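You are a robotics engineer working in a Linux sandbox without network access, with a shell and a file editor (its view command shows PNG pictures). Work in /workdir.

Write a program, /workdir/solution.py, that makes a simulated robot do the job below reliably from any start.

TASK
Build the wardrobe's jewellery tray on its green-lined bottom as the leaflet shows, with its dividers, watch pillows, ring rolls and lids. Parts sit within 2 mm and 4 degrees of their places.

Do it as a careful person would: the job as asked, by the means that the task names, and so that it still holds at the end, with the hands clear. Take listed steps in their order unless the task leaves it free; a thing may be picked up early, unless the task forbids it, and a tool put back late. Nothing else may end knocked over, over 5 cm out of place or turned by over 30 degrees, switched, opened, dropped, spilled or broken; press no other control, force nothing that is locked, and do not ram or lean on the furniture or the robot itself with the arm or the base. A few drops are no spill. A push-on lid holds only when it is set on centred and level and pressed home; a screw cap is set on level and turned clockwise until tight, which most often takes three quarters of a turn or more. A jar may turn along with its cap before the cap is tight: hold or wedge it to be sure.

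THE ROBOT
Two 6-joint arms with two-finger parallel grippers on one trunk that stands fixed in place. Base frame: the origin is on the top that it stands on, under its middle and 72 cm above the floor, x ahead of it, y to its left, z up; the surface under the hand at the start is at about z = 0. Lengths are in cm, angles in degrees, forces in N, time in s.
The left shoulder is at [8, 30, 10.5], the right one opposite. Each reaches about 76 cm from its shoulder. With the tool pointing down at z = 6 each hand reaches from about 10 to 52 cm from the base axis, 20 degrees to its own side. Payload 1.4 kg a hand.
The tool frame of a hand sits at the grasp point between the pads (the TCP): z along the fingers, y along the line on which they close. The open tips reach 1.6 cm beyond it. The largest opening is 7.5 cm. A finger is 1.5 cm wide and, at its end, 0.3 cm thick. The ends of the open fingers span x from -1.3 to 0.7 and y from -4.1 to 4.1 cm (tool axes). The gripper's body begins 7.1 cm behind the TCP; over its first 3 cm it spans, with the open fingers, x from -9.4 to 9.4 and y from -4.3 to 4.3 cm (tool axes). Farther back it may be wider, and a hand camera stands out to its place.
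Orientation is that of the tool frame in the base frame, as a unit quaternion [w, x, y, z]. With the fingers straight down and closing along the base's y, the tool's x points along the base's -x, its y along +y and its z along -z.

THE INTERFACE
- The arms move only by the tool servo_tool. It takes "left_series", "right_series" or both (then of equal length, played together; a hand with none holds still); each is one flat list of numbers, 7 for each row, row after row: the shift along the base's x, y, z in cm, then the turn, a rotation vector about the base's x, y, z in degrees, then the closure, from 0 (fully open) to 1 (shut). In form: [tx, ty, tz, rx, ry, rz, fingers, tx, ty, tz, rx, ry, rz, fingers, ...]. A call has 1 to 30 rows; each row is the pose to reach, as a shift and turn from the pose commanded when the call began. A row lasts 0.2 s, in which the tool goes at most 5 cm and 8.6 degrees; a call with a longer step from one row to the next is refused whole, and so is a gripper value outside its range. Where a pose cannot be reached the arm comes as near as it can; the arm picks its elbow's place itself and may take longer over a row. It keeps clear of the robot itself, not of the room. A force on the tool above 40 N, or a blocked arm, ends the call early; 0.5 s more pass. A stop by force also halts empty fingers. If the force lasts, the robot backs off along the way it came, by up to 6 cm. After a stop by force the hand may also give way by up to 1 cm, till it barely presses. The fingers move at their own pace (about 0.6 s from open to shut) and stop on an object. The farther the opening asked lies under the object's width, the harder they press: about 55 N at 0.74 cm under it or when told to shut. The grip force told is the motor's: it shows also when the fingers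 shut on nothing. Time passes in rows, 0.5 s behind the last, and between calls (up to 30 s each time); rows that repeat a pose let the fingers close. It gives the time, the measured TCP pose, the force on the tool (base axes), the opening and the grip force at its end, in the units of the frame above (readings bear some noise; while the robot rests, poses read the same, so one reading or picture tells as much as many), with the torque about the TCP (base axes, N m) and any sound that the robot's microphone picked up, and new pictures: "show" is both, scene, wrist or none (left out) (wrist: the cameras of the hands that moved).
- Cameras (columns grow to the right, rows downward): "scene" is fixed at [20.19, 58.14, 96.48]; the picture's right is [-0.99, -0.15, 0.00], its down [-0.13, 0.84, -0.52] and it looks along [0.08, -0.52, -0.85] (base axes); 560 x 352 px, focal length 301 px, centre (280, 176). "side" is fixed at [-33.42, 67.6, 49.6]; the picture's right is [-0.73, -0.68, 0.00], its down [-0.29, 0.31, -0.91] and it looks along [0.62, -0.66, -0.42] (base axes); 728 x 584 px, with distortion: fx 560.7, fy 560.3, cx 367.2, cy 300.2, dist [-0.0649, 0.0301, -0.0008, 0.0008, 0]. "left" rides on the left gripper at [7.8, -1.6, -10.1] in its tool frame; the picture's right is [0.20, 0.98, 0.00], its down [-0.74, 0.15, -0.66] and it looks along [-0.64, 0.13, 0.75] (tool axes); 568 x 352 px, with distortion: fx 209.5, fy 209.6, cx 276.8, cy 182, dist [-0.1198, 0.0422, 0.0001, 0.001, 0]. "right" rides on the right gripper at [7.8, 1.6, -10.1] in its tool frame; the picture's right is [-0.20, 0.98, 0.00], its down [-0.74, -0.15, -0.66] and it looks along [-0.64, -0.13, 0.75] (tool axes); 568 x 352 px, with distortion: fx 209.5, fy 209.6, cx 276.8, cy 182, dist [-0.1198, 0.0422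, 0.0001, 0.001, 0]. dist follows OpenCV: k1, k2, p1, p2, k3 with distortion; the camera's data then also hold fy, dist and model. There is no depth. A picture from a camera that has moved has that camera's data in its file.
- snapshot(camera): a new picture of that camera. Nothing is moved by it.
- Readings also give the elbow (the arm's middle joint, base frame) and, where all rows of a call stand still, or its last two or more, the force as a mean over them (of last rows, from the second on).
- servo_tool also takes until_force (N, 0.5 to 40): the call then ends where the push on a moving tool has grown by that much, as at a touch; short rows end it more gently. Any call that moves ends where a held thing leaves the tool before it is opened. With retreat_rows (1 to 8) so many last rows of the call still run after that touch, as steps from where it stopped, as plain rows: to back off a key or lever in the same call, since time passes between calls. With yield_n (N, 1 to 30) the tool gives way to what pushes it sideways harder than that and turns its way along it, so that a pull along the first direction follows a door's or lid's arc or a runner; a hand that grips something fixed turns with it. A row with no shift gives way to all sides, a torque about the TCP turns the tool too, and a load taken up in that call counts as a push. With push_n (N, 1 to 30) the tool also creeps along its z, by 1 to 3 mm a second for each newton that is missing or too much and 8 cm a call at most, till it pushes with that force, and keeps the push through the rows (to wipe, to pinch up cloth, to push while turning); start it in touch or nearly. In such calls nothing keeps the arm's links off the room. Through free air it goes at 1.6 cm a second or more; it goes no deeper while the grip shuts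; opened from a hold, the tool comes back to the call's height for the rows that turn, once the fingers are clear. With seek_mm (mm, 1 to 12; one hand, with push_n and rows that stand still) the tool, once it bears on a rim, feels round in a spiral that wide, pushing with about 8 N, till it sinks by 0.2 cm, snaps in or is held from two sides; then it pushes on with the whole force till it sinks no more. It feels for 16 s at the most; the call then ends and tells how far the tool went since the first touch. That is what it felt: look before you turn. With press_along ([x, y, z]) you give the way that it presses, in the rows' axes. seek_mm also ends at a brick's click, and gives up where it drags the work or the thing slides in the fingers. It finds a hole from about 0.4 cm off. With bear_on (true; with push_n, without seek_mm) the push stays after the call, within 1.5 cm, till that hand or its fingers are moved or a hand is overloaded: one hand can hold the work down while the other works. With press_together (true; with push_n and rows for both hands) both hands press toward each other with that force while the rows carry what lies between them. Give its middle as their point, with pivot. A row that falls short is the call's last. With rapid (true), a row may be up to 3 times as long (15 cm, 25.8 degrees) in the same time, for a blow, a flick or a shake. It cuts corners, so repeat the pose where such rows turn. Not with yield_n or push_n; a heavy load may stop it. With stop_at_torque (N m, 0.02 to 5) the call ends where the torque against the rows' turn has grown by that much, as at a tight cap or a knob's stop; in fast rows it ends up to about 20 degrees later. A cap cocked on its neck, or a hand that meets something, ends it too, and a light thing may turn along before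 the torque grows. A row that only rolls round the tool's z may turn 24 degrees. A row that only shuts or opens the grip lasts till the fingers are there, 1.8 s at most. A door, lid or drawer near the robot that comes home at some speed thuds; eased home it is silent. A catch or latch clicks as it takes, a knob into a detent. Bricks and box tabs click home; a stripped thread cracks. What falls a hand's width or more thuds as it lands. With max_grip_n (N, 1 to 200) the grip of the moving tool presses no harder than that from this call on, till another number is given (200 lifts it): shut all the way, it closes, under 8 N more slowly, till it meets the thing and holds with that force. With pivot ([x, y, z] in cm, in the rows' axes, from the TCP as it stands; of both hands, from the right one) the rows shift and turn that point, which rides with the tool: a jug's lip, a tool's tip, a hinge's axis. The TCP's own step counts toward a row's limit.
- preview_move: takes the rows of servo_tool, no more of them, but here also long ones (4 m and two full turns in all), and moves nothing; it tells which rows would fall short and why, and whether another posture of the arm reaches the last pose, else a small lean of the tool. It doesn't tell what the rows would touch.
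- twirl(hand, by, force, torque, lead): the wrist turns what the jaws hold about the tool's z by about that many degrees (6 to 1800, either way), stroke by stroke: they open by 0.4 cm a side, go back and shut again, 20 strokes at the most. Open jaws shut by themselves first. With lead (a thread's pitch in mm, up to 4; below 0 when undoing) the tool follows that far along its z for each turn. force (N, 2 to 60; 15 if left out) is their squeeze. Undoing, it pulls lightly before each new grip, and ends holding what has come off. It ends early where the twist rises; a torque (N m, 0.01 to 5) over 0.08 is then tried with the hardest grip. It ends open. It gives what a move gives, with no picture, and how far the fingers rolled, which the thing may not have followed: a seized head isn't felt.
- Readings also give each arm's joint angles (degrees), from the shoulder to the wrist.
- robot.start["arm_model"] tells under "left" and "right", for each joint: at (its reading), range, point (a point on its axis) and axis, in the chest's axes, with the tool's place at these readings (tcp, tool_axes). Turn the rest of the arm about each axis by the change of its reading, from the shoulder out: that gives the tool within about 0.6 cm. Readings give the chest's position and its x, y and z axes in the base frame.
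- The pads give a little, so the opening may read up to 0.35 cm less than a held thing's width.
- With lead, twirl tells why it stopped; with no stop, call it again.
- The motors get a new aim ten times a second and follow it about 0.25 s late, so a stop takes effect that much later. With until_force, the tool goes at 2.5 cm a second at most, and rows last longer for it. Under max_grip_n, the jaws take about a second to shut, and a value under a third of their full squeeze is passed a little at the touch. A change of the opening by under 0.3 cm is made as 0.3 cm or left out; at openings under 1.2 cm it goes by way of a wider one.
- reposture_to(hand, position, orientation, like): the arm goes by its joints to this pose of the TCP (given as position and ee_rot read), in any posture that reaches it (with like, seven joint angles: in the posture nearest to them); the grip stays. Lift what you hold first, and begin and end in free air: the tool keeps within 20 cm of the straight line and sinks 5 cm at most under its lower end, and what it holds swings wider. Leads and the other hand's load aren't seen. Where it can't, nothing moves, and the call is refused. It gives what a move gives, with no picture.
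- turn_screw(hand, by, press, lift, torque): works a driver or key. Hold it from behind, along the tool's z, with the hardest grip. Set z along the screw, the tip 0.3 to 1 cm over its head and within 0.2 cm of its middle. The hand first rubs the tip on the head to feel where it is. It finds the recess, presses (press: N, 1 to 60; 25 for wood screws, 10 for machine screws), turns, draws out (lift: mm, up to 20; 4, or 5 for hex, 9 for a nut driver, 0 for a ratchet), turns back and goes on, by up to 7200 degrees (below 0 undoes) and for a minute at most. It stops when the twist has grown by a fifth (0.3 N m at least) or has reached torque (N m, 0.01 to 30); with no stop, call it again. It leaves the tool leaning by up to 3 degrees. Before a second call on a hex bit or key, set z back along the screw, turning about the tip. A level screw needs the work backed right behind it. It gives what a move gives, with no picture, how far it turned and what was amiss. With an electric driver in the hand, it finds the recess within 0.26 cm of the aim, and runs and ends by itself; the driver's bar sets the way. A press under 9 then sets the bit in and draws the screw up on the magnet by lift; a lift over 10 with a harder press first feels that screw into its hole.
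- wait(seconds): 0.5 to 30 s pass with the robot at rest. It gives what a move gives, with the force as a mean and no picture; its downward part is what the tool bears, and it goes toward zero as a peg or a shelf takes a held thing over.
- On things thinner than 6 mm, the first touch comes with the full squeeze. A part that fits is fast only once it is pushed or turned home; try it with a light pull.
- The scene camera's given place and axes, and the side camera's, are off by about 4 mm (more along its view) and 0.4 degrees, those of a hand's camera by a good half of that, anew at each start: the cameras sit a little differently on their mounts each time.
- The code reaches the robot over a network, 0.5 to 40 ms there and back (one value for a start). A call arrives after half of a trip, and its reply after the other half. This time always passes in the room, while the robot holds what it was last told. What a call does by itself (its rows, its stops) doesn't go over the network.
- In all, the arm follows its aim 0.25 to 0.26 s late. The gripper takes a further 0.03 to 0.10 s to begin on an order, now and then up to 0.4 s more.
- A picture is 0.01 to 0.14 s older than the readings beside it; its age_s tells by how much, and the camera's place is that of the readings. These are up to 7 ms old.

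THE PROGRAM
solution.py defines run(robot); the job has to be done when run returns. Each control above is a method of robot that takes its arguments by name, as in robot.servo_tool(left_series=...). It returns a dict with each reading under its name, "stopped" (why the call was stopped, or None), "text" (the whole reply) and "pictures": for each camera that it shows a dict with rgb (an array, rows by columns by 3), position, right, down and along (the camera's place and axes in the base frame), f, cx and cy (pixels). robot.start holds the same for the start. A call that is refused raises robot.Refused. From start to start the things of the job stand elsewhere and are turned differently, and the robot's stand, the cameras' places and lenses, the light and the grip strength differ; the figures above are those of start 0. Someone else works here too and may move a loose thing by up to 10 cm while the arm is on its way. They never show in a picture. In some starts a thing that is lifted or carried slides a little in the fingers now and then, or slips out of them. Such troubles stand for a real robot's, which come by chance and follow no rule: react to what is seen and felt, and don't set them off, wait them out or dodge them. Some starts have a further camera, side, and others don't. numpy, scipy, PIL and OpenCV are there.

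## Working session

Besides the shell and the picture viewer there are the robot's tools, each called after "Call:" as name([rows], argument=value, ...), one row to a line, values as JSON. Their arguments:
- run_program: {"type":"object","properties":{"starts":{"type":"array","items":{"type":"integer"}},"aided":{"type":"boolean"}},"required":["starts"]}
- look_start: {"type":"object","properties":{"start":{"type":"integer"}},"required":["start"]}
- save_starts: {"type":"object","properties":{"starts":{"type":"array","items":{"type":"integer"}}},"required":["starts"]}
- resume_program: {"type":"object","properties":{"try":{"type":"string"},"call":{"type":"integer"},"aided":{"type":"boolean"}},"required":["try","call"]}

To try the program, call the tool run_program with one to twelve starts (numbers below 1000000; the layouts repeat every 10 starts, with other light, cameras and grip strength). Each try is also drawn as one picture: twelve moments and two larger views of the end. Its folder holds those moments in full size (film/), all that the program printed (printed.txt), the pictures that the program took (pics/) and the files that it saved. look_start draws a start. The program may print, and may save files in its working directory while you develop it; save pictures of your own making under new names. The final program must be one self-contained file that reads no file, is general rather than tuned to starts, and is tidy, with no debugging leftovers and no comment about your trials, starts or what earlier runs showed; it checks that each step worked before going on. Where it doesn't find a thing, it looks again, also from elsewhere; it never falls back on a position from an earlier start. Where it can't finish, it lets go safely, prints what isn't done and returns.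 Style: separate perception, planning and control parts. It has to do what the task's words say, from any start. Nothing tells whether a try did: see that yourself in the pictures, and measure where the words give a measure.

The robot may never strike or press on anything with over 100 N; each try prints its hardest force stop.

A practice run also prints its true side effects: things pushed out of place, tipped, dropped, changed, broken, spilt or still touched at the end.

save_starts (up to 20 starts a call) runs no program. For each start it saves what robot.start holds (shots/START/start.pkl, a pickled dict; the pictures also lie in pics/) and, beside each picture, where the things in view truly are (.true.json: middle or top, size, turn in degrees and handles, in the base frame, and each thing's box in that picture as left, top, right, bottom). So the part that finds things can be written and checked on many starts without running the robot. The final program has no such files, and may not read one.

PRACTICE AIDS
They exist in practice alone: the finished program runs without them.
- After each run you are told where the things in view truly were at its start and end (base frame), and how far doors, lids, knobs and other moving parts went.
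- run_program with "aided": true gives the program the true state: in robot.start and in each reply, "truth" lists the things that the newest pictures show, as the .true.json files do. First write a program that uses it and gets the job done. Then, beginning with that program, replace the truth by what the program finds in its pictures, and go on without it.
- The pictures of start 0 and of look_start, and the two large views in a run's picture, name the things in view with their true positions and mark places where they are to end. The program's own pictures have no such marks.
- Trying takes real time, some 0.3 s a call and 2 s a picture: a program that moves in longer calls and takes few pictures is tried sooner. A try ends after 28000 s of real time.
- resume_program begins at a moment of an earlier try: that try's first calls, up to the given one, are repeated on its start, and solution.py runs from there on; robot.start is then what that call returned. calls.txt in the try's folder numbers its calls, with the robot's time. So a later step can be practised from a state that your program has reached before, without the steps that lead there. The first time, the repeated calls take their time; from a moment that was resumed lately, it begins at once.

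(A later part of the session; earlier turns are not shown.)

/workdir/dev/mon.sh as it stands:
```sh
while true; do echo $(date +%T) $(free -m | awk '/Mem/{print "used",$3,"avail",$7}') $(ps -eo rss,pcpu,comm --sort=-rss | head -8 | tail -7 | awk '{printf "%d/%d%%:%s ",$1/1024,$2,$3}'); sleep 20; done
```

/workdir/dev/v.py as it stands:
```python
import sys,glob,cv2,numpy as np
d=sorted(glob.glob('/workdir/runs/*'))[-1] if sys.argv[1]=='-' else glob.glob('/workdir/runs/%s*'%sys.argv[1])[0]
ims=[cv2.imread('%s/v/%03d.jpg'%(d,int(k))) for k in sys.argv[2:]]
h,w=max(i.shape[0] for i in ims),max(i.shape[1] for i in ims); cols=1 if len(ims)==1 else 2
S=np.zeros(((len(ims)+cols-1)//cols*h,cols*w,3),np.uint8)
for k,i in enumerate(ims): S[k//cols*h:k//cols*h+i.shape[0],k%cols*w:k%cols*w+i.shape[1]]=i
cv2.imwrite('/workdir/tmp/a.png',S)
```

```bash
cd /workdir; sed -n '5p;15p;30p;60p' tmp/mon.txt | cut -c1-220; tail -n 12 runs/013_start56/log.txt | cut -c1-200; grep -v 'lead\|CHECKP' runs/013_start50/log.txt | head -75 | cut -c1-200
```

```text
           ~~~~~~~~~~~~~~~~~~^^^^^^^^^^^^^^^^^^^^^^^^^^^^^^^^^^^^^^^^^^^^^^^^^^^^^^^^^
  File "solution.py", line 1480, in first_reached
    return poses[np.r_[self.reach(side, poses[:-1])[1] > LIMIT_MARGIN, True].argmax()]
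                       ~~~~~~~~~~^^^^^^^^^^^^^^^^^^
  File "solution.py", line 1475, in reach
    q = hand.readings_for(np.asarray(poses))
  File "solution.py", line 735, in readings_for
    q = self.chain.inverse(inv(self.stand()) @ poses)
                           ~~~~~~~~~~~~~~~~~~^~~~~~~
ValueError: matmul: Input operand 1 has a mismatch in its core dimension 0, with gufunc signature (n?,k),(k,m?)->(n?,m?) (size 0 is different from 4)

[31|17|92] END 208s
[23|14|47] FOUND lwa(23,35,3.1) lwa(27,35,3.1) swa(28,-24,3.2) swa(28,-28,3.2) ldi(36,36,2.7) ldi(32,36,2.7) sdi(28,-37,2.7) sdi(28,-33,2.7) rro(35,-52,1.6) rro(30,-53,1.6) wpi(54,8,1.9) wpi(56,31,1.9
[23|14|47] TAKE long wall left 22.68 34.54 3.13 fit tilt 0 at 6.40 0.00 4.00
[26|15|84]   view left lwa  148/0.88,14/0.75 moved 0.03 0.1 T(-0.5 -0.3 0.1 tilt 0) |
[28|16|88]   view left lwa  152/0.81,24/0.92 moved 0.01 0.0 T(-0.5 -0.3 0.1 tilt 0) |
[30|17|92]   view left lwa  135/0.68,26/0.92 141/0.68,26/0.92 moved 0.01 0.0 T(-0.5 -0.3 0.1 tilt 0) | lho0.6
[31|17|94]   gripped 1.14
[33|18|97]   view left lwa H 72/0.87,18/0.87 moved 0.23 0.4 T(-0.5 -0.3 0.2 tilt 1) |
[35|19|101]   view left lwa H 55/0.81,16/0.88 moved 0.01 0.1 T(-0.5 -0.2 0.2 tilt 3) |
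[37|20|105]   view left lwa H 50/0.78,14/0.76 moved 0.01 0.0 T(-0.5 -0.2 0.3 tilt 4) |
[39|21|108]   view left lwa H 50/0.77,14/0.79 moved 0.01 0.0 T(-0.5 -0.3 0.2 tilt 4) |
[41|22|114]   view left lwa H 50/0.78,13/0.83 moved 0.01 0.0 T(-0.6 -0.2 0.2 tilt 4) |
[41|22|114]   start_near_end 0 0.58 -0.47 ok
[43|23|121]   view left lwa H 50/0.80,13/0.77 moved 0.00 0.0 T(-0.5 -0.2 0.2 tilt 1) |
[43|23|121]   start_far_end 0 0.62 0.48 ok
[45|24|125]   view left lwa H 58/0.82,12/0.82 moved 0.01 0.0 T(-0.6 -0.3 0.3 tilt 1) |
[45|24|125]   push_home 0 1.18 1.22 ok
[49|25|131]   view left lwa  98/0.88,14/0.89 moved 0.05 0.1 T(-0.5 -0.2 0.2 tilt 0) |
[49|25|131] PLACED long wall -0.01 -0.01 -0.08 0.04 0.12 0.08
[49|25|131] TAKE long wall left 27.14 35.15 3.13 fit tilt 0 at -6.40 0.00 4.00
[51|26|136]   view left lwa  125/0.78,17/0.79 moved 0.08 0.1 T(-0.5 -0.2 0.1 tilt 0) |
[53|27|140]   view left lwa  145/0.68,23/0.91 145/0.67,23/0.91 moved 0.03 0.0 T(-0.5 -0.2 0.1 tilt 0) |
[55|28|144]   view left lwa  141/0.65,24/0.87 137/0.67,23/0.87 moved 0.01 0.1 T(-0.5 -0.2 0.1 tilt 0) |
[57|29|147]   view left lwa  138/0.70,24/0.90 moved 0.01 0.0 T(-0.5 -0.2 0.1 tilt 0) |
[58|29|149]   gripped 1.14
[60|30|152]   view left lwa H 75/0.87,21/0.88 moved 0.09 0.1 T(-0.5 -0.2 0.1 tilt 1) |
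[62|31|157]   view left lwa H 51/0.87,14/0.77 moved 0.03 0.2 T(-0.5 -0.3 0.2 tilt 3) | sho0.5
[64|32|160]   view left lwa H 48/0.82,13/0.66 moved 0.02 0.0 T(-0.5 -0.2 0.1 tilt 4) | lho0.6
[66|33|164]   view left lwa H 47/0.81,12/0.59 moved 0.00 0.0 T(-0.5 -0.3 0.1 tilt 4) | sho0.6
[68|34|170]   view left lwa H 43/0.80,10/0.57 moved 0.01 0.0 T(-0.4 -0.3 0.1 tilt 4) |
[68|34|170]   start_near_end 0 0.34 -0.65 ok
[70|35|177]   view left lwa H 46/0.80,12/0.59 moved 0.01 0.0 T(-0.4 -0.3 0.1 tilt 1) |
[70|35|177]   start_far_end 0 0.49 0.24 AGAIN
[72|36|184]   view left lwa H 45/0.79,11/0.58 moved 0.00 0.0 T(-0.4 -0.3 0.1 tilt 0) |
[72|36|184]   start_far_end 1 0.57 0.53 ok
[74|37|188]   view left lwa H 50/0.73,17/0.47 moved 0.01 0.1 T(-0.4 -0.3 0.1 tilt 0) | lho0.5
[74|37|188]   push_home 0 0.98 1.03 ok
[78|38|194]   view left lwa  103/0.84,17/0.69 moved 0.11 0.3 T(-0.5 -0.2 -0.0 tilt 0) | sho0.6
[78|38|194] PLACED long wall -0.04 -0.05 0.10 -0.35 0.07 -0.13
[78|38|194] TAKE short wall right 28.14 -23.98 3.13 fit tilt 0 at 1.60 0.00 4.00
[81|39|204]   view right swa  78/0.78,7/0.89 moved 0.04 0.1 T(-0.5 -0.2 0.1 tilt 0) |
[83|40|209]   view right swa  120/0.75,11/0.86 moved 0.03 0.1 T(-0.5 -0.2 0.1 tilt 0) |
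[85|41|212]   view right swa  136/0.75,15/0.76 moved 0.01 0.1 T(-0.5 -0.2 0.1 tilt 0) |
[86|41|215]   gripped 0.93
[88|42|217]   view right swa H 64/0.84,5/0.87 moved 0.16 0.2 T(-0.6 -0.2 0.2 tilt 1) |
[90|43|223]   view right swa H 48/0.82,12/0.81 moved 0.17 0.6 T(-0.6 -0.3 0.3 tilt 4) | ldi0.4
[92|44|227]   view right swa H 46/0.85,6/0.57 moved 0.07 0.1 T(-0.6 -0.3 0.4 tilt 3) |
[94|45|230]   view right swa H 46/0.80,6/0.52 moved 0.03 0.0 T(-0.5 -0.3 0.4 tilt 3) |
[96|46|236]   view right swa H 45/0.82,5/0.44 moved 0.02 0.0 T(-0.6 -0.3 0.4 tilt 4) |
[96|46|236]   start_near_end 0 0.59 -0.45 ok
[98|47|243]   view right swa H 45/0.81,5/0.49 moved 0.02 0.0 T(-0.6 -0.3 0.5 tilt 1) |
[98|47|243]   start_far_end 0 0.75 0.64 ok
[100|48|250]   view right swa H 35/0.89,1/0.15 moved 0.03 0.0 T(-0.6 -0.3 0.4 tilt 1) |
[100|48|250]   push_home 0 4.84 4.84 ok
[104|49|255]   view right swa  81/0.89,10/0.63 moved 0.24 0.6 T(-0.5 -0.4 0.4 tilt 0) |
[104|49|255] TROUBLE the short wall does not sit in its place
[104|49|255] RECOVER
[119|54|289]   agreement lwa1.00/200 lwa0.98/227 swa0.99/105 swa1.00/127 ldi1.00/63 ldi1.00/66 sdi1.00/93 sdi0.99/81 rro0.99/42 rro0.99/41 wpi1.00/67 wpi1.00/110 lli0.98/58 lli0.97/51 bbo0.99/824 lho0
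[119|54|289] FOUND swa(14,-6,3.4) swa(28,-28,3.1) ldi(36,36,2.7) ldi(32,36,2.7) sdi(28,-38,2.7) sdi(28,-33,2.7) rro(35,-52,1.6) rro(30,-53,1.6) wpi(54,8,1.9) wpi(56,32,1.9) lli(42,-46,1.3) lli(43,-24,
[119|54|289] TAKE short wall right 13.75 -5.60 3.43 fit tilt 0 at 1.60 0.00 4.00
[122|55|304]   view right swa  104/0.91,6/0.79 moved 0.03 0.1 T(-0.6 -0.3 0.1 tilt 0) |
[124|56|308]   view right swa  113/0.81,7/0.77 moved 0.02 0.1 T(-0.6 -0.3 0.1 tilt 0) |
[126|57|312]   view right swa  113/0.68,8/0.80 113/0.69,9/0.67 moved 0.02 0.1 T(-0.6 -0.3 0.1 tilt 0) |
[127|57|314]   gripped 0.93
[129|58|317]   view right swa H 43/0.77,3/0.30 moved 0.24 0.6 T(-0.5 -0.5 0.3 tilt 1) | ldi0.5
[131|59|318]   view right swa H 44/0.73,4/0.24 moved 0.08 0.4 T(-0.5 -0.5 0.3 tilt 2) |
[133|60|322]   view right swa H 44/0.76,4/0.32 moved 0.02 0.1 T(-0.5 -0.5 0.4 tilt 3) |
[135|61|325]   view right swa H 44/0.76,4/0.27 moved 0.01 0.1 T(-0.5 -0.5 0.4 tilt 3) |
[137|62|331]   view right swa H 45/0.81,5/0.43 moved 0.03 0.1 T(-0.5 -0.6 0.4 tilt 3) |
[137|62|331]   start_near_end 0 0.58 -0.44 ok
[139|63|338]   view right swa H 45/0.79,5/0.41 moved 0.01 0.1 T(-0.5 -0.7 0.5 tilt 0) |
[139|63|338]   start_far_end 0 0.86 0.86 ok
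[141|64|345]   view right swa H 37/0.93,3/0.63 moved 0.03 0.1 T(-0.5 -0.6 0.4 tilt 1) |
[141|64|345]   push_home 0 4.93 4.76 ok
[145|65|351]   view right swa  82/0.90,9/0.52 moved 0.03 0.6 T(-0.5 -0.5 0.4 tilt 0) |
[145|65|351] TROUBLE the short wall does not sit in its place
```

```bash
cd /workdir && pkill -f mon.sh; cat tmp/mon.txt | head -5; python dev/v.py 013_start50 42 43 48 49
```

```text
nohup: failed to run command 'setsid': No such file or directory
```

View /workdir/tmp/a.png

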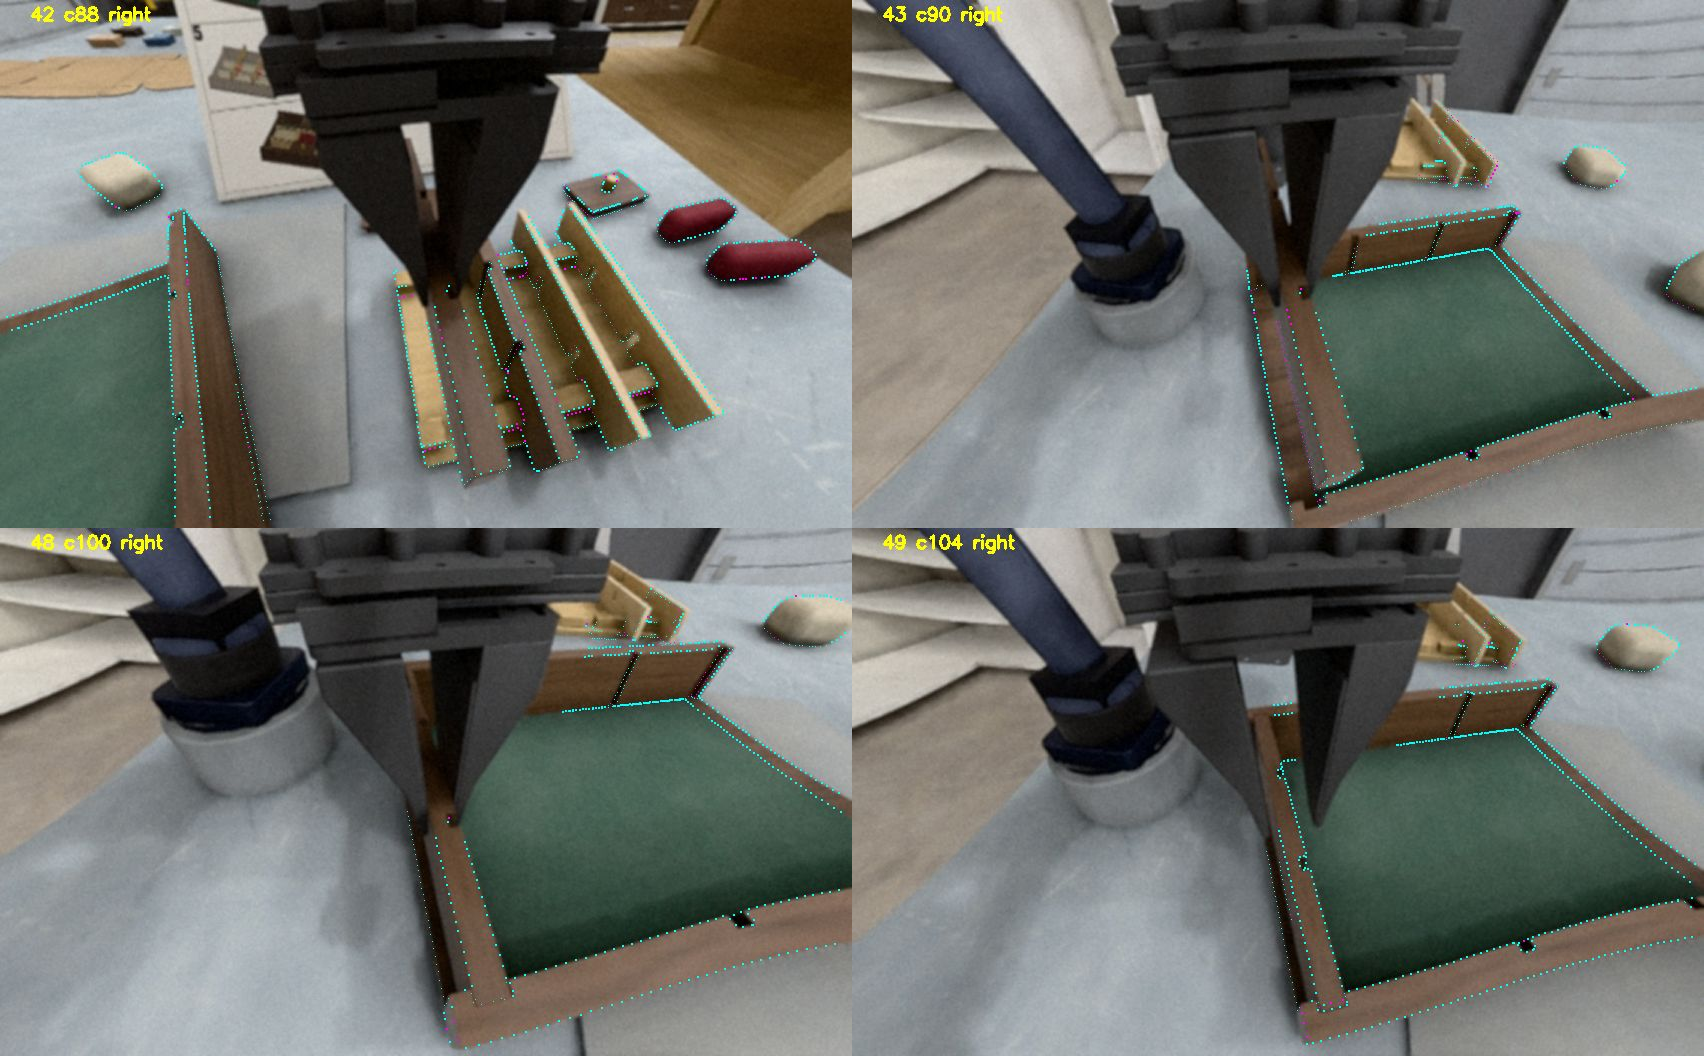

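```bash
cd /workdir && for s in 50 52 54 55; do echo == $s; grep 'TAKE\|gripped\|push_home\|PLACED\|TROUBLE\|lower\|AGAIN\|STAND\|PULL' runs/013_start$s/log.txt | awk '{ $1=""; print }' | sed 's/TAKE \([a-z]*\) \([a-z]*\) \([a-z]*\).*tilt/\n\1\2 \3 t/; s/push_home/ph/; s/start_//; s/gripped/g/; s/ at / /' | tr -d '\r' | awk 'BEGIN{ORS=""} /^ $/{print "\n"; next} {print $0 " |"}' | head -16 | cut -c1-330; done
```

```text
== 50

longwall left t 0 6.40 0.00 4.00 | g 1.14 | ph 0 1.18 1.22 ok | PLACED long wall -0.01 -0.01 -0.08 0.04 0.12 0.08 |
longwall left t 0 -6.40 0.00 4.00 | g 1.14 | far_end 0 0.49 0.24 AGAIN | ph 0 0.98 1.03 ok | PLACED long wall -0.04 -0.05 0.10 -0.35 0.07 -0.13 |
shortwall right t 0 1.60 0.00 4.00 | g 0.93 | ph 0 4.84 4.84 ok | TROUBLE the short wall does not sit in its place |
shortwall right t 0 1.60 0.00 4.00 | g 0.93 | ph 0 4.93 4.76 ok | TROUBLE the short wall does not sit in its place |
shortwall left t 0 -1.60 0.00 4.00 | g 0.92 | STAND 12.33 56.11 0.00 13.27 |
shortwall left t 10 -4.00 0.00 4.00 | g 0.93 | STAND 52.29 43.18 0.00 12.15 |
shortwall left t 10 -1.60 0.00 4.00 | g 0.93 | STAND 17.07 51.96 0.00 43.78 |
shortwall left t 10 -1.60 0.00 4.00 | g 0.93 | STAND 17.07 51.96 0.00 43.78 |
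shortwall left t 10 -1.60 0.00 4.00 | g 0.93 | STAND 17.07 51.96 0.00 43.78 |
shortwall left t 10 -1.60 0.00 4.00 | g 0.93 | STAND 17.07 51.96 0.00 43.78 |
shortwall left t 0 -1.60 0.00 4.00 | g 0.93 | STAND 17.07 51.96 0.00 43.78 |
shortwall left t 0 -1.60 0.00 4.00 | g 0.93 | STAND 11.61 55.83 0.00 10.71 |
shortwall left t 0 -4.00 0.00 4.00 | g 0.94 | STAND 12.33 56.11 0.00 13.27 |
shortwall left t 0 -1.60 0.00 4.00 | g 0.93 | STAND 11.61 55.83 0.00 10.71 |
shortwall left t 10 -1.60 0.00 4.00 | g 0.94 | STAND 17.07 51.96 0.00 43.78 |
== 52

longwall left t 0 -6.40 0.00 4.00 | g 1.15 | ph 0 1.07 1.06 ok | PLACED long wall -0.01 -0.01 0.01 -0.41 0.01 -0.04 |
longwall left t 0 6.40 0.00 4.00 | g 1.15 | ph 0 1.02 1.08 ok | PLACED long wall 0.03 -0.02 0.01 -0.32 -0.28 0.10 |
shortwall left t 0 1.60 0.00 4.00 | g 0.93 | ph 0 4.61 4.37 ok | PLACED short wall 0.02 -0.12 -0.02 -0.81 0.07 0.28 |
shortwall right t 9 -1.60 0.00 4.00 | g 0.93 | ph 0 4.64 4.50 ok | PLACED short wall 0.03 -0.14 -0.08 -0.65 -0.26 0.24 |
longdivider left t 0 6.20 0.00 3.10 | g 0.51 | ph 0 4.59 4.52 ok | PLACED long divider -0.01 -0.08 -0.08 0.01 0.20 0.03 |
longdivider left t 0 6.20 0.00 3.10 | g 0.51 | ph 0 4.67 4.52 ok | PLACED long divider -0.06 -0.07 -0.13 -0.05 0.47 0.01 |
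shortdivider right t 20 -1.30 0.00 3.10 | g 0.51 | far_end 0 0.30 0.14 AGAIN | far_end 1 0.32 0.25 AGAIN | far_end 2 0.17 0.03 AGAIN | far_end 3 0.29 0.09 AGAIN | far_end 4 0.23 0.08 AGAIN | TROUBLE the short divider does not go in | far_end 0 0.34 0.18 AGAIN | far_end 1 0.39 0.19 AGAIN | far_end 2 0.39 0.25 AGAIN | far_end 3 0.
shortdivider left t 0 -1.30 0.00 3.10 | g 0.51 | STAND 13.68 58.36 0.00 111.29 |
shortdivider left t 10 -1.30 0.00 3.10 | g 0.51 | STAND 9.97 -5.16 0.00 -89.55 |
shortdivider left t 0 0.00 0.00 3.10 | g 0.51 | STAND 13.68 58.36 0.00 111.29 |
shortdivider left t 10 -1.30 0.00 3.10 | g 0.51 | STAND 9.97 -5.16 0.00 -89.55 |
shortdivider left t 10 -1.30 0.00 3.10 | g 0.51 | STAND 9.97 -5.16 0.00 -89.55 |
shortdivider left t 0 -1.30 0.00 3.10 | g 0.51 | STAND 13.68 58.36 0.00 111.29 |
shortdivider left t 10 0.00 0.00 3.10 | g 0.51 | STAND 9.97 -5.16 0.00 -89.55 |
shortdivider left t 0 -1.30 0.00 3.10 | g 0.51 | STAND 13.68 58.36 0.00 111.29 |
== 54

longwall left t 0 6.40 0.00 4.00 | TROUBLE the long wall is not where it was |
longwall left t 0 -6.40 0.00 4.00 | g 1.15 | far_end 0 0.24 0.10 AGAIN | far_end 1 0.21 0.14 AGAIN | ph 0 1.14 1.11 ok | PLACED long wall -0.02 -0.01 0.05 -0.10 0.11 0.02 |
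longwall left t 0 6.40 0.00 4.00 | g 1.15 | ph 0 1.04 0.97 ok | PLACED long wall -0.01 0.05 0.08 0.45 0.06 0.22 |
shortwall left t 0 -1.60 0.00 4.00 | g 0.93 | ph 0 4.71 4.68 ok | PLACED short wall -0.01 -0.06 -0.08 -0.29 0.45 0.03 | PULL 48.75 24.51 1.26 | g 0.93 | PULLED 43.13 23.10 1.33 9.93 |
shortwall left t 0 0.00 0.00 4.00 | g 0.93 | TROUBLE the left arm was stopped: stopped in row 11 (left hand): the held thing left the tool; the commanded pose is now the measured one |
shortwall left t 0 0.00 0.00 4.00 | g 0.93 | STAND 4.02 14.84 0.00 -24.33 |
shortwall left t 30 -1.60 0.00 4.00 | g 0.93 | ph 0 4.31 4.36 AGAIN | ph 1 4.26 4.33 AGAIN | ph 2 4.27 4.30 AGAIN | ph 3 4.23 4.28 ok | PLACED short wall 0.09 0.06 0.13 -0.13 -0.71 0.24 |
longdivider left t 0 6.20 0.00 3.10 | g 0.52 | ph 0 4.54 4.38 ok | PLACED long divider -0.02 -0.02 0.05 -0.07 -0.23 0.26 |
longdivider left t 0 6.20 0.00 3.10 | g 0.52 | ph 0 4.49 4.18 AGAIN | ph 1 4.50 4.29 AGAIN | ph 2 4.56 4.30 ok | PLACED long divider 0.03 -0.04 0.09 -0.28 -0.53 0.27 |
shortdivider left t 0 1.30 0.00 3.10 | g 0.52 | ph 0 4.55 4.50 ok | PLACED short divider 0.04 -0.01 0.01 -0.32 0.23 -0.02 |
shortdivider left t 10 1.30 0.00 3.10 | g 0.52 | ph 0 4.56 4.50 ok | PLACED short divider 0.04 0.06 0.01 -0.09 0.19 0.08 |
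ringroll left t 30 0.00 0.00 3.05 | g 2.44 | lower 0 2.26 ok | PLACED ring roll 0.01 -0.00 0.09 0.08 -0.14 -0.09 |
ringroll right t 0 0.00 0.00 3.05 | g 2.44 | STAND 4.83 -9.29 0.00 18.78 |
ringroll left t 0 0.00 0.00 3.05 | g 2.44 | lower 0 2.13 ok | TROUBLE the ring roll does not sit in its place | TROUBLE a bottom is missing | TROUBLE a bottom is missing | TROUBLE a bottom is missing | TROUBLE a bottom is missing | TROUBLE a bottom is missing | TROUBLE a bottom is missing | TROUBLE a bottom is missing | TROUBLE 
== 55

longwall left t 0 -6.40 0.00 4.00 | g 1.15 | near_end 0 0.24 -0.79 AGAIN | near_end 1 0.22 -0.84 AGAIN | near_end 2 0.23 -0.77 AGAIN | ph 0 1.14 1.19 ok | PLACED long wall -0.00 0.01 -0.07 -0.34 -0.16 -0.07 | TROUBLE a long wall is missing |
longwall left t 0 6.40 0.00 4.00 | g 1.15 | near_end 0 0.13 -0.84 AGAIN | near_end 1 0.19 -0.80 AGAIN | near_end 2 0.23 -0.75 AGAIN | far_end 0 0.29 0.22 AGAIN | far_end 1 0.35 0.20 AGAIN | far_end 2 0.35 0.20 AGAIN | far_end 3 0.42 0.20 AGAIN | far_end 4 0.33 0.20 AGAIN | TROUBLE the long wall does not go in | STAND 8.96 3.89 0
longwall left t 10 6.40 0.00 4.00 | g 1.15 | STAND 11.70 -3.03 0.00 109.05 |
longwall left t 0 6.40 0.00 4.00 | g 1.15 | STAND 8.96 3.89 0.00 123.16 |
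longwall left t 0 8.50 0.00 4.00 | g 1.15 | STAND 11.70 -3.03 0.00 109.05 |
longwall left t 0 6.40 0.00 4.00 | g 1.15 | STAND 8.96 3.89 0.00 123.16 |
longwall left t 0 8.50 0.00 4.00 | g 1.15 | STAND 11.70 -3.03 0.00 109.05 |
longwall left t 0 8.50 0.00 4.00 | g 1.15 | STAND 11.70 -3.03 0.00 109.05 |
longwall left t 0 6.40 0.00 4.00 | g 1.15 | STAND 8.96 3.89 0.00 123.16 |
longwall left t 0 6.40 0.00 4.00 | g 1.15 | STAND 8.96 3.89 0.00 123.16 |
longwall left t 0 6.40 0.00 4.00 | g 1.15 | STAND 8.96 3.89 0.00 123.16 |
longwall left t 10 6.40 0.00 4.00 | g 1.15 | STAND 11.70 -3.03 0.00 109.05 |
longwall left t 0 8.50 0.00 4.00 | g 1.15 | STAND 11.70 -3.03 0.00 109.05 |
longwall left t 0 8.50 0.00 4.00 | g 1.15 | STAND 11.70 -3.03 0.00 109.05 |
longwall left t 0 6.40 0.00 4.00 | g 1.15 | STAND 8.96 3.89 0.00 123.16 |
```

```bash
cd /workdir && grep -v 'CHECKP' runs/013_start55/log.txt | head -92 | cut -c1-190
```

```text
[21|13|44] FOUND lwa(5,53,2.2) LOST:lwa(0,0,2.2) swa(36,-3,3.1) swa(34,-7,3.1) ldi(41,-39,0.3)~ ldi(21,-39,0.3)~ sdi(30,-15,2.7) sdi(32,-11,2.7) rro(21,-27,1.6) rro(16,16,1.6) wpi(53,36,1.9)
[21|13|44] TAKE long wall left 5.47 52.97 2.25 fit tilt 0 at -6.40 0.00 4.00
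[24|14|80]   view left lwa  134/0.71,14/0.68 moved 0.12 0.1 T(0.3 0.3 0.1 tilt 0) | wpi0.3 lho0.5
[25|14|84]     lead 15  dq 0.13 -0.13 0.01 -0.01 -0.05 -0.08 q -98 -11 126 60 90 -52 F 0 0 0 w 3.60
[26|15|84]   view left lwa  142/0.71,16/0.57 moved 0.07 0.0 T(0.3 0.3 0.1 tilt 0) | wpi0.4 lho0.3
[27|15|87]     lead 12  dq 0.11 -0.17 0.11 -0.02 0.11 0.40 q -98 -9 131 53 90 -51 F 0 0 0 w 3.60
[28|16|87]   view left lwa  125/0.68,20/0.63 124/0.69,20/0.63 moved 0.03 0.1 T(0.3 0.3 0.1 tilt 0) | wpi0.3 lho0.2
[29|16|90]   gripped 1.15
[30|16|92]     lead 10  dq -0.06 0.30 0.76 -0.39 -0.02 -0.09 q -98 -12 118 69 90 -51 F 1 -1 -3 w 1.15
[31|17|92]   view left lwa H 75/0.89,22/0.81 moved 0.13 0.3 T(0.4 0.2 0.1 tilt 0) | wpi0.3 lho0.3
[34|18|99]   view left lwa H 47/0.82,14/0.82 moved 0.08 0.5 T(0.5 0.4 0.2 tilt 3) |
[35|18|103]     lead 12  dq 0.09 0.29 0.34 -0.08 0.21 0.22 q 14 -24 135 65 85 -76 F 0 -1 -1 w 1.15
[36|19|103]   view left lwa H 59/0.86,11/0.79 moved 0.03 0.1 T(0.4 0.4 0.2 tilt 4) |
[37|19|106]     lead 9  dq 0.26 -0.22 0.30 -0.02 0.15 0.25 q 14 -25 135 65 85 -76 F 0 0 -2 w 1.15
[38|20|106]   view left lwa H 43/0.83,12/0.78 moved 0.01 0.1 T(0.5 0.4 0.2 tilt 4) |
[39|20|112]     lead 24 T dq -0.10 -0.63 -0.76 0.84 -0.04 -0.10 q 13 -25 137 63 85 -77 F -2 0 3 w 1.15
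[40|21|112]   view left lwa H 46/0.88,12/0.79 moved 0.01 0.0 T(0.4 0.4 0.3 tilt 4) |
[40|21|112]   start_near_end 0 0.24 -0.79 AGAIN
[41|21|116]     lead 10  dq -0.05 0.11 0.05 -0.14 -0.08 0.00 q 13 -24 135 65 85 -77 F 1 0 0 w 1.15
[42|22|116]   view left lwa H 47/0.87,14/0.81 moved 0.01 0.0 T(0.4 0.3 0.2 tilt 4) |
[43|22|122]     lead 24 T dq -0.12 -0.48 -0.93 0.85 -0.05 -0.20 q 13 -24 137 63 85 -77 F -2 -1 1 w 1.15
[44|23|122]   view left lwa H 46/0.90,12/0.77 moved 0.01 0.0 T(0.4 0.3 0.3 tilt 4) |
[44|23|122]   start_near_end 1 0.22 -0.84 AGAIN
[45|23|125]     lead 10  dq -0.11 0.14 0.15 0.06 -0.06 -0.25 q 13 -24 135 65 85 -77 F -1 0 -2 w 1.15
[46|24|125]   view left lwa H 43/0.85,12/0.78 moved 0.01 0.0 T(0.5 0.4 0.3 tilt 4) |
[47|24|131]     lead 24 T dq 0.04 -0.53 -0.81 0.59 0.11 0.18 q 14 -24 137 63 85 -76 F -1 0 2 w 1.15
[48|25|131]   view left lwa H 46/0.92,12/0.79 moved 0.00 0.0 T(0.4 0.4 0.2 tilt 4) |
[48|25|131]   start_near_end 2 0.23 -0.77 AGAIN
[49|25|134]     lead 10  dq -0.15 -0.05 -0.13 0.20 0.00 -0.46 q 13 -24 135 65 85 -77 F 0 -1 -1 w 1.15
[50|26|134]   view left lwa H 47/0.84,14/0.80 moved 0.01 0.0 T(0.4 0.4 0.2 tilt 4) |
[51|26|140]     lead 24 T dq -0.16 -0.27 -0.32 0.39 -0.13 0.08 q 13 -24 137 62 85 -76 F -1 0 -1 w 1.15
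[52|27|140]   view left lwa H 44/0.86,12/0.81 moved 0.01 0.0 T(0.5 0.4 0.2 tilt 4) |
[52|27|140]   start_near_end 3 0.58 -0.47 ok
[53|27|147]     lead 28 T dq -0.30 -0.41 -0.14 0.19 -0.19 -0.17 q 18 -23 137 62 88 -72 F -2 0 0 w 1.15
[54|28|147]   view left lwa H 46/0.88,12/0.80 moved 0.00 0.0 T(0.5 0.3 0.2 tilt 1) |
[54|28|147]   start_far_end 0 0.58 0.57 ok
[55|28|152]     lead 14 T dq 0.20 -0.50 -0.97 1.23 0.27 0.33 q 18 -23 139 60 89 -72 F 2 -1 4 w 1.15
[56|29|152]   view left lwa H 41/0.90,11/0.80 moved 0.01 0.0 T(0.5 0.4 0.2 tilt 0) |
[56|29|152]   push_home 0 1.14 1.19 ok
[57|29|154]     lead 4 T dq -0.19 0.13 -0.15 0.11 0.01 -0.14 q 18 -23 138 60 88 -72 F -2 0 -3 w 1.15
[59|29|157]     lead 7  dq -0.03 0.32 0.11 -0.39 -0.16 -0.14 q 18 -24 130 70 88 -72 F 0 1 -2 w 2.12
[60|30|157]   view left lwa  84/0.97,11/0.83 moved 0.10 0.3 T(0.5 0.3 0.1 tilt 0) |
[60|30|157] PLACED long wall -0.00 0.01 -0.07 -0.34 -0.16 -0.07
[60|30|157] TROUBLE a long wall is missing
[60|30|157] RECOVER
[62|30|161]     lead 7  dq 0.17 -0.08 -0.11 -0.24 -0.01 0.07 q 18 -24 121 79 88 -72 F 0 1 -1 w 2.12
[73|35|185]   agreement lwa1.00/212 swa0.99/132 swa0.99/125 ldi0.87/138 ldi0.90/123 sdi1.00/76 sdi0.97/102 rro0.99/27 rro0.99/69 wpi0.97/79 wpi0.96/85 lli0.99/86 lli0.98/83 bbo0.99/1055 lho0
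[73|35|185] FOUND lwa(22,54,3.2) swa(36,-3,3.1) swa(34,-7,3.2) ldi(41,-39,0.3)~ ldi(22,-39,0.3)~ sdi(30,-15,2.7) sdi(32,-11,2.7) rro(21,-27,1.6) rro(16,16,1.6) wpi(53,36,1.9) wpi(56,55,1.9) 
[73|35|185] TAKE long wall left 21.90 54.09 3.16 fit tilt 0 at 6.40 0.00 4.00
[75|36|195]   view left lwa  131/0.74,13/0.69 moved 0.09 0.4 T(0.5 0.2 0.0 tilt 0) |
[76|36|200]     lead 15  dq 0.78 0.07 -0.61 0.74 0.68 0.88 q -56 0 113 63 91 38 F 1 0 0 w 3.64
[77|37|200]   view left lwa  144/0.69,22/0.91 143/0.69,22/0.92 moved 0.04 0.1 T(0.5 0.2 0.1 tilt 0) | lho0.5
[78|37|203]     lead 12  dq 0.45 -0.06 -0.29 0.18 0.21 0.25 q -56 2 119 55 90 38 F 1 0 0 w 3.64
[79|38|203]   view left lwa  138/0.63,26/0.90 138/0.63,27/0.91 moved 0.03 0.1 T(0.5 0.2 0.1 tilt 0) | lho0.4
[80|38|207]     lead 9  dq 0.19 0.06 0.08 0.11 0.22 0.25 q -56 2 119 55 90 38 F 0 -1 0 w 3.64
[81|39|207]   view left lwa  139/0.66,23/0.92 137/0.66,23/0.92 moved 0.02 0.1 T(0.5 0.2 0.1 tilt 0) | lho0.5
[82|39|209]   gripped 1.15
[83|39|212]     lead 10  dq -0.02 0.61 0.42 -0.31 -0.16 -0.06 q -56 0 106 71 90 38 F 0 0 -1 w 1.15
[84|40|212]   view left lwa H 73/0.73,19/0.89 moved 0.06 0.1 T(0.6 0.1 0.2 tilt 1) | lho0.6
[87|41|220]   view left lwa H 64/0.90,16/0.94 moved 0.02 0.2 T(0.4 0.2 0.2 tilt 3) |
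[88|41|224]     lead 12  dq 0.06 -0.04 0.18 -0.07 0.18 0.30 q 7 15 99 62 86 -83 F -1 0 -1 w 1.15
[89|42|224]   view left lwa H 52/0.97,15/0.98 moved 0.01 0.0 T(0.3 0.2 0.1 tilt 3) | wpi0.6
[90|42|227]     lead 9  dq -0.10 0.43 -0.08 0.32 -0.09 -0.01 q 7 15 99 62 85 -83 F -1 -1 -2 w 1.15
[91|43|227]   view left lwa H 63/0.97,14/0.92 moved 0.01 0.0 T(0.4 0.2 0.1 tilt 4) | wpi0.6
[92|43|234]     lead 24 T dq -0.11 -0.48 -0.74 0.66 0.03 0.00 q 7 15 101 60 86 -83 F -1 0 2 w 1.15
[93|44|234]   view left lwa H 53/0.96,16/0.90 moved 0.01 0.0 T(0.4 0.2 0.1 tilt 4) | wpi0.6
[93|44|234]   start_near_end 0 0.13 -0.84 AGAIN
[94|44|237]     lead 10  dq 0.04 0.14 0.50 -0.19 0.07 -0.08 q 7 15 100 61 86 -83 F 0 0 -2 w 1.15
[95|45|237]   view left lwa H 64/0.95,15/0.91 moved 0.01 0.0 T(0.3 0.2 0.1 tilt 4) | wpi0.5
[96|45|243]     lead 24 T dq 0.05 -0.34 -0.79 0.84 0.09 -0.06 q 7 15 101 60 86 -83 F 0 0 1 w 1.15
[97|46|243]   view left lwa H 52/0.96,15/0.91 moved 0.01 0.0 T(0.4 0.2 0.1 tilt 4) | wpi0.4
[97|46|243]   start_near_end 1 0.19 -0.80 AGAIN
[98|46|246]     lead 10  dq 0.01 0.23 -0.19 0.25 0.09 -0.06 q 7 15 99 62 86 -83 F 0 0 -1 w 1.15
[99|47|246]   view left lwa H 52/0.98,15/0.97 moved 0.00 0.0 T(0.4 0.2 0.1 tilt 4) | wpi0.5
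[100|47|253]     lead 24 T dq -0.04 -0.45 -0.61 0.72 -0.00 -0.05 q 7 15 101 60 85 -83 F 2 0 1 w 1.15
[101|48|253]   view left lwa H 52/0.94,15/0.90 moved 0.01 0.0 T(0.4 0.2 0.1 tilt 4) |
[101|48|253]   start_near_end 2 0.23 -0.75 AGAIN
[102|48|256]     lead 10  dq -0.05 0.08 0.15 0.01 0.02 0.07 q 7 15 99 62 86 -83 F 0 1 -2 w 1.15
[103|49|256]   view left lwa H 65/0.95,15/0.93 moved 0.01 0.0 T(0.3 0.2 0.1 tilt 4) |
[104|49|262]     lead 24 T dq -0.07 -0.47 -0.49 0.67 0.03 -0.12 q 7 15 101 60 85 -83 F 2 1 0 w 1.15
[105|50|262]   view left lwa H 52/0.93,15/0.90 moved 0.01 0.0 T(0.3 0.2 0.2 tilt 4) | wpi0.6
[105|50|262]   start_near_end 3 0.27 -0.73 ok
[106|50|269]     lead 28 T dq -0.14 -0.65 -0.18 0.31 -0.41 -0.08 q 9 15 101 59 89 -81 F -1 1 0 w 1.15
[107|51|269]   view left lwa H 51/0.95,14/0.97 moved 0.00 0.0 T(0.4 0.2 0.1 tilt 1) |
[107|51|269]   start_far_end 0 0.29 0.22 AGAIN
[108|51|276]     lead 28 T dq -0.31 -0.69 -0.03 0.09 -0.66 0.09 q 9 15 101 59 89 -81 F 0 0 0 w 1.15
[109|52|276]   view left lwa H 52/0.97,14/0.98 moved 0.00 0.0 T(0.3 0.2 0.1 tilt 1) | wpi0.6
[109|52|276]   start_far_end 1 0.35 0.20 AGAIN
[110|52|283]     lead 28 T dq -0.35 -0.44 -0.40 0.37 -0.70 0.20 q 9 16 101 59 88 -81 F 0 0 -1 w 1.15
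[111|53|283]   view left lwa H 51/0.96,14/0.98 moved 0.00 0.0 T(0.3 0.2 0.2 tilt 1) |
[111|53|283]   start_far_end 2 0.35 0.20 AGAIN
[112|53|290]     lead 28 T dq -0.41 -0.65 -0.03 0.02 -0.88 0.14 q 9 15 101 59 88 -81 F 0 1 -1 w 1.15
```

```bash
cd /workdir && python dev/v.py 013_start55 43 44 53 22; sed -n 93,125p <(grep -v 'CHECKP\|lead' runs/013_start55/log.txt | tail -n +1) | cut -c1-150 | head -5; grep -n 'STAND\|PLACED\|TROUBLE\|push_home' runs/013_start55/log.txt | cut -c1-100 | awk 'NR>4' | tail -n 50 | head -22
```

```text
[174|79|409]   view left lwa  112/0.93,15/0.96 moved 0.02 0.0 T(0.3 0.2 0.1 tilt 0) |
[176|80|413]   view left lwa  123/0.75,16/0.90 moved 0.01 0.0 T(0.3 0.2 0.1 tilt 0) |
[178|81|417]   view left lwa  116/0.69,19/0.88 114/0.70,19/0.89 moved 0.00 0.0 T(0.3 0.2 0.1 tilt 0) |
[179|81|420]   gripped 1.15
[181|82|422]   view left lwa H 54/0.89,20/0.98 moved 0.02 0.1 T(0.3 0.2 -0.0 tilt 1) |
129:[145|67|362] STAND 11.70 -3.03 0.00 109.05
149:[164|75|393] STAND 8.96 3.89 0.00 123.16
167:[181|82|422] STAND 11.70 -3.03 0.00 109.05
185:[198|89|450] STAND 8.96 3.89 0.00 123.16
203:[215|96|479] STAND 11.70 -3.03 0.00 109.05
221:[232|103|508] STAND 11.70 -3.03 0.00 109.05
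239:[249|110|535] STAND 8.96 3.89 0.00 123.16
257:[266|117|564] STAND 8.96 3.89 0.00 123.16
275:[283|124|593] STAND 8.96 3.89 0.00 123.16
293:[300|131|622] STAND 11.70 -3.03 0.00 109.05
311:[317|138|650] STAND 11.70 -3.03 0.00 109.05
329:[334|145|677] STAND 11.70 -3.03 0.00 109.05
347:[351|152|705] STAND 8.96 3.89 0.00 123.16
365:[368|159|734] STAND 11.70 -3.03 0.00 109.05
383:[385|166|762] STAND 8.96 3.89 0.00 123.16
401:[402|173|792] STAND 8.96 3.89 0.00 123.16
419:[419|180|822] STAND 11.70 -3.03 0.00 109.05
437:[436|187|849] STAND 8.89 8.55 0.00 118.16
443:[442|189|860] TROUBLE the left arm was stopped: out of reach
477:[480|206|946]   push_home 0 0.99 0.95 ok
481:[484|207|951] PLACED long wall -0.04 -0.05 -0.00 -0.28 0.31 -0.18
506:[505|217|999]   push_home 0 4.55 4.35 ok
```

View /workdir/tmp/a.png

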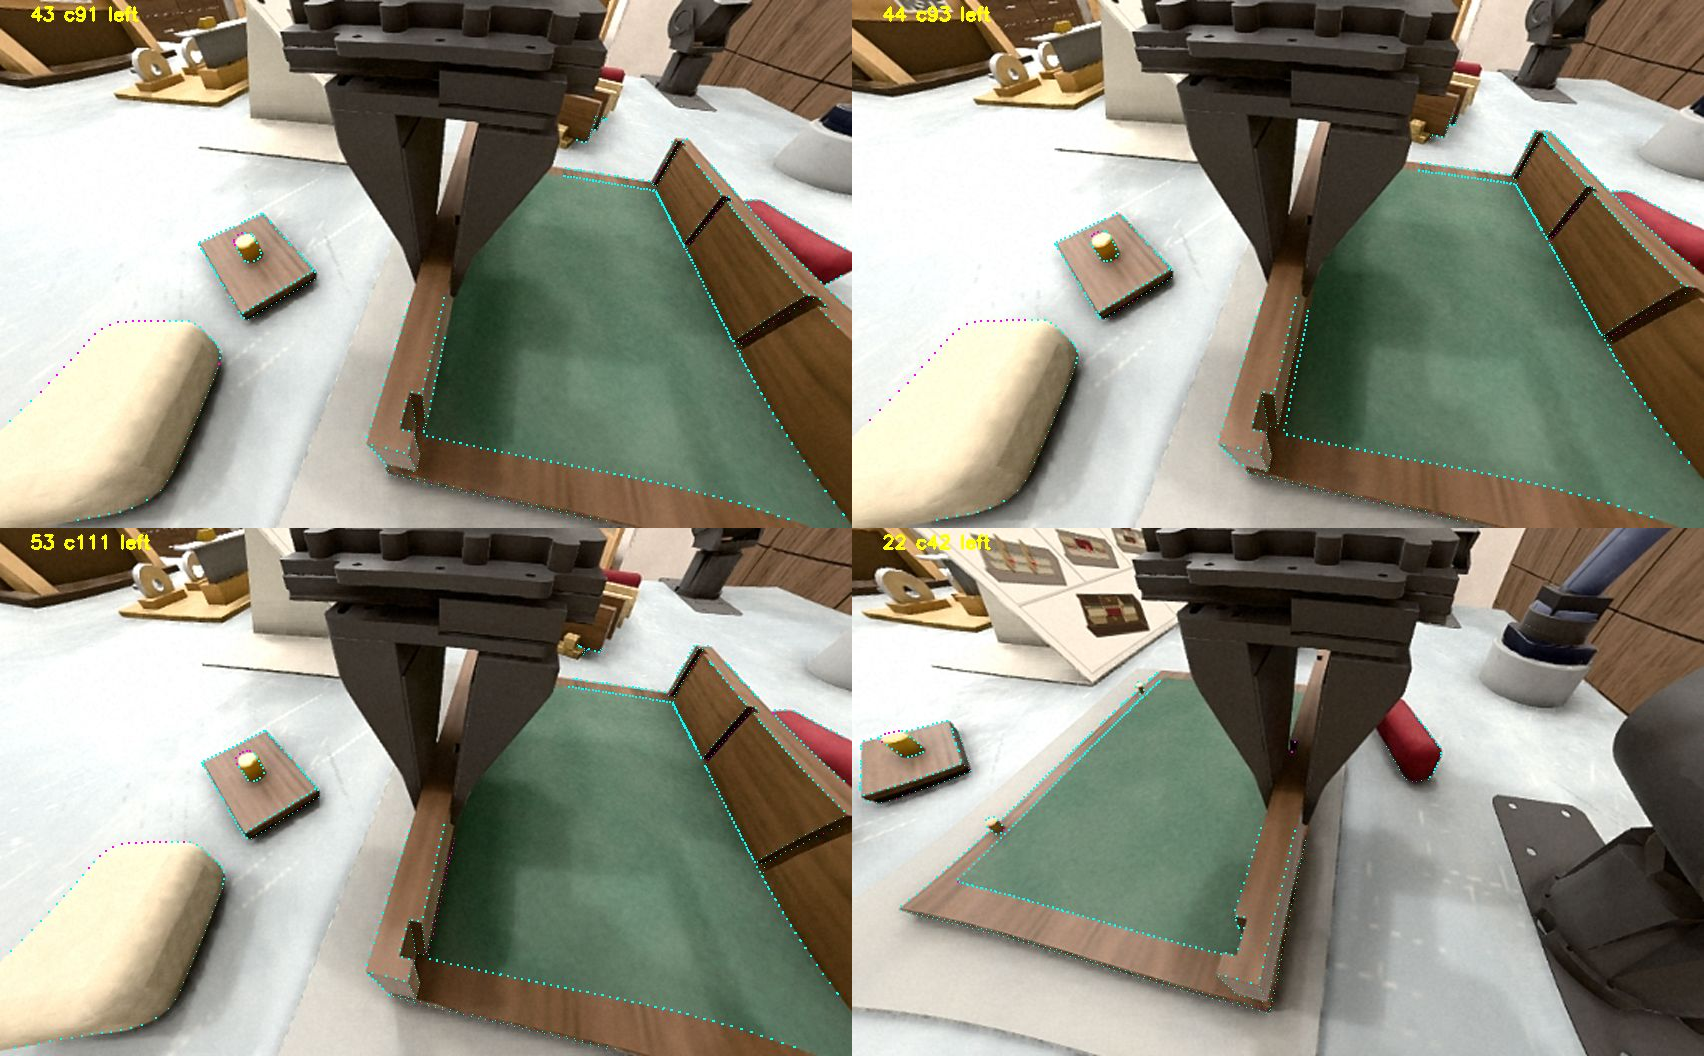

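```bash
cd /workdir && awk '/TAKE short divider/{f=1} f' runs/013_start52/log.txt | grep -v CHECKP | head -36 | cut -c1-150;  awk '/TAKE short divider/{f=1} f' runs/013_start52/log.txt | grep 'start_\|push_h\|TROUB' | head -24 | cut -c1-80
```

```text
[184|81|448] TAKE short divider right 25.97 -20.46 2.69 fit tilt 20 at -1.30 0.00 3.10
[188|82|459]   view right sdi  61/0.79,4/0.69 moved 0.03 0.0 T(0.6 -0.2 0.0 tilt 0) |
[189|82|464]     lead 15  dq 0.12 -0.33 -0.32 0.31 0.29 0.26 q -27 -20 134 51 83 -27 F 1 0 0 w 3.04
[190|83|464]   view right sdi  82/0.88,4/0.91 moved 0.02 0.1 T(0.5 -0.2 0.0 tilt 0) | wpi0.5
[191|83|467]     lead 12  dq -0.19 -0.32 0.02 0.19 -0.16 -0.14 q -26 -17 138 43 83 -26 F -1 0 1 w 3.04
[192|84|467]   view right sdi  84/0.87,4/0.93 moved 0.01 0.1 T(0.5 -0.2 0.0 tilt 0) |
[193|84|469]   gripped 0.51
[194|84|472]     lead 10  dq 0.01 0.43 0.58 -0.30 0.25 0.30 q -26 -19 124 59 83 -25 F 0 -1 -4 w 0.51
[195|85|472]   view right sdi H 53/0.89,2/0.94 moved 0.09 0.0 T(0.4 -0.2 0.1 tilt 1) |
[197|86|476]   view right sdi H 60/0.90,4/0.97 moved 0.04 0.3 T(0.4 -0.2 0.2 tilt 3) | bbo0.3
[198|86|480]     lead 12  dq 0.02 0.48 -0.28 0.11 0.18 -0.00 q -60 39 58 74 71 -62 F -1 1 -1 w 0.51
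[199|87|480]   view right sdi H 64/0.88,4/0.90 moved 0.02 0.1 T(0.4 -0.2 0.3 tilt 3) | bbo0.1
[200|87|483]     lead 9  dq -0.05 -0.06 0.89 -0.39 -0.07 0.23 q -60 39 59 74 71 -62 F -1 -4 -2 w 0.51
[201|88|483]   view right sdi H 66/0.92,3/0.97 moved 0.02 0.1 T(0.4 -0.3 0.2 tilt 3) | bbo0.1
[202|88|489]     lead 24 T dq 0.02 -0.20 -0.45 0.45 -0.00 0.27 q -60 38 61 72 71 -62 F 0 -1 -1 w 0.51
[203|89|489]   view right sdi H 65/0.88,2/0.92 moved 0.00 0.0 T(0.3 -0.2 0.2 tilt 4) | bbo0.1
[203|89|489]   start_near_end 0 0.41 -0.61 ok
[204|89|496]     lead 28 T dq -0.15 -0.92 0.45 -0.12 -0.61 -0.18 q -59 40 59 74 74 -62 F -1 -2 0 w 0.51
[205|90|496]   view right sdi H 62/0.90,2/0.98 moved 0.01 0.0 T(0.4 -0.2 0.3 tilt 1) | lwa0.2 bbo0.1
[205|90|496]   start_far_end 0 0.30 0.14 AGAIN
[206|90|503]     lead 28 T dq -0.11 -0.34 -0.38 0.50 -0.33 -0.09 q -59 40 58 74 74 -62 F -2 -6 -3 w 0.51
[207|91|503]   view right sdi H 60/0.92,2/0.99 moved 0.02 0.0 T(0.4 -0.2 0.2 tilt 0) | lwa0.2 bbo0.1
[207|91|503]   start_far_end 1 0.32 0.25 AGAIN
[208|91|510]     lead 28 T dq -0.16 -0.60 -0.34 0.24 -0.50 -0.30 q -59 40 58 74 74 -62 F -1 -1 0 w 0.51
[209|92|510]   view right sdi H 57/0.93,2/0.99 moved 0.01 0.0 T(0.3 -0.2 0.2 tilt 1) | bbo0.1
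[209|92|510]   start_far_end 2 0.17 0.03 AGAIN
[210|92|517]     lead 28 T dq -0.27 -0.95 0.45 -0.01 -0.92 -0.53 q -59 40 58 74 73 -62 F -3 -4 -2 w 0.51
[211|93|517]   view right sdi H 63/0.94,2/1.00 moved 0.01 0.0 T(0.3 -0.2 0.3 tilt 1) | bbo0.1
[211|93|517]   start_far_end 3 0.29 0.09 AGAIN
[212|93|524]     lead 28 T dq -0.19 -0.63 -0.12 0.21 -0.59 -0.33 q -59 40 58 74 74 -62 F -3 -4 -2 w 0.51
[213|94|524]   view right sdi H 59/0.90,2/0.99 moved 0.01 0.0 T(0.3 -0.2 0.3 tilt 1) | bbo0.2
[213|94|524]   start_far_end 4 0.23 0.08 AGAIN
[213|94|524] TROUBLE the short divider does not go in
[213|94|524] RECOVER
[216|94|530]     lead 6  dq -0.01 -0.93 0.19 -0.25 -0.08 0.00 q -58 42 46 83 74 -62 F -3 -6 -3 w 0.51
[228|99|558]   agreement lwa1.00/304 lwa0.99/347 swa0.99/147 swa0.97/195 ldi1.00/170 ldi0.99/175 sdi1.00/121 rro0.99/78 rro0.99/36 wpi1.00/90 wpi1.00/
[203|89|489]   start_near_end 0 0.41 -0.61 ok
[205|90|496]   start_far_end 0 0.30 0.14 AGAIN
[207|91|503]   start_far_end 1 0.32 0.25 AGAIN
[209|92|510]   start_far_end 2 0.17 0.03 AGAIN
[211|93|517]   start_far_end 3 0.29 0.09 AGAIN
[213|94|524]   start_far_end 4 0.23 0.08 AGAIN
[213|94|524] TROUBLE the short divider does not go in
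[236|103|585]   start_near_end 0 0.72 -0.30 ok
[238|104|592]   start_far_end 0 0.34 0.18 AGAIN
[240|105|599]   start_far_end 1 0.39 0.19 AGAIN
[242|106|607]   start_far_end 2 0.39 0.25 AGAIN
[244|107|614]   start_far_end 3 0.33 0.16 AGAIN
[246|108|621]   start_far_end 4 0.38 0.28 ok
[248|109|628]   push_home 0 4.76 4.58 ok
[252|110|634] TROUBLE the short divider does not sit in its place
```

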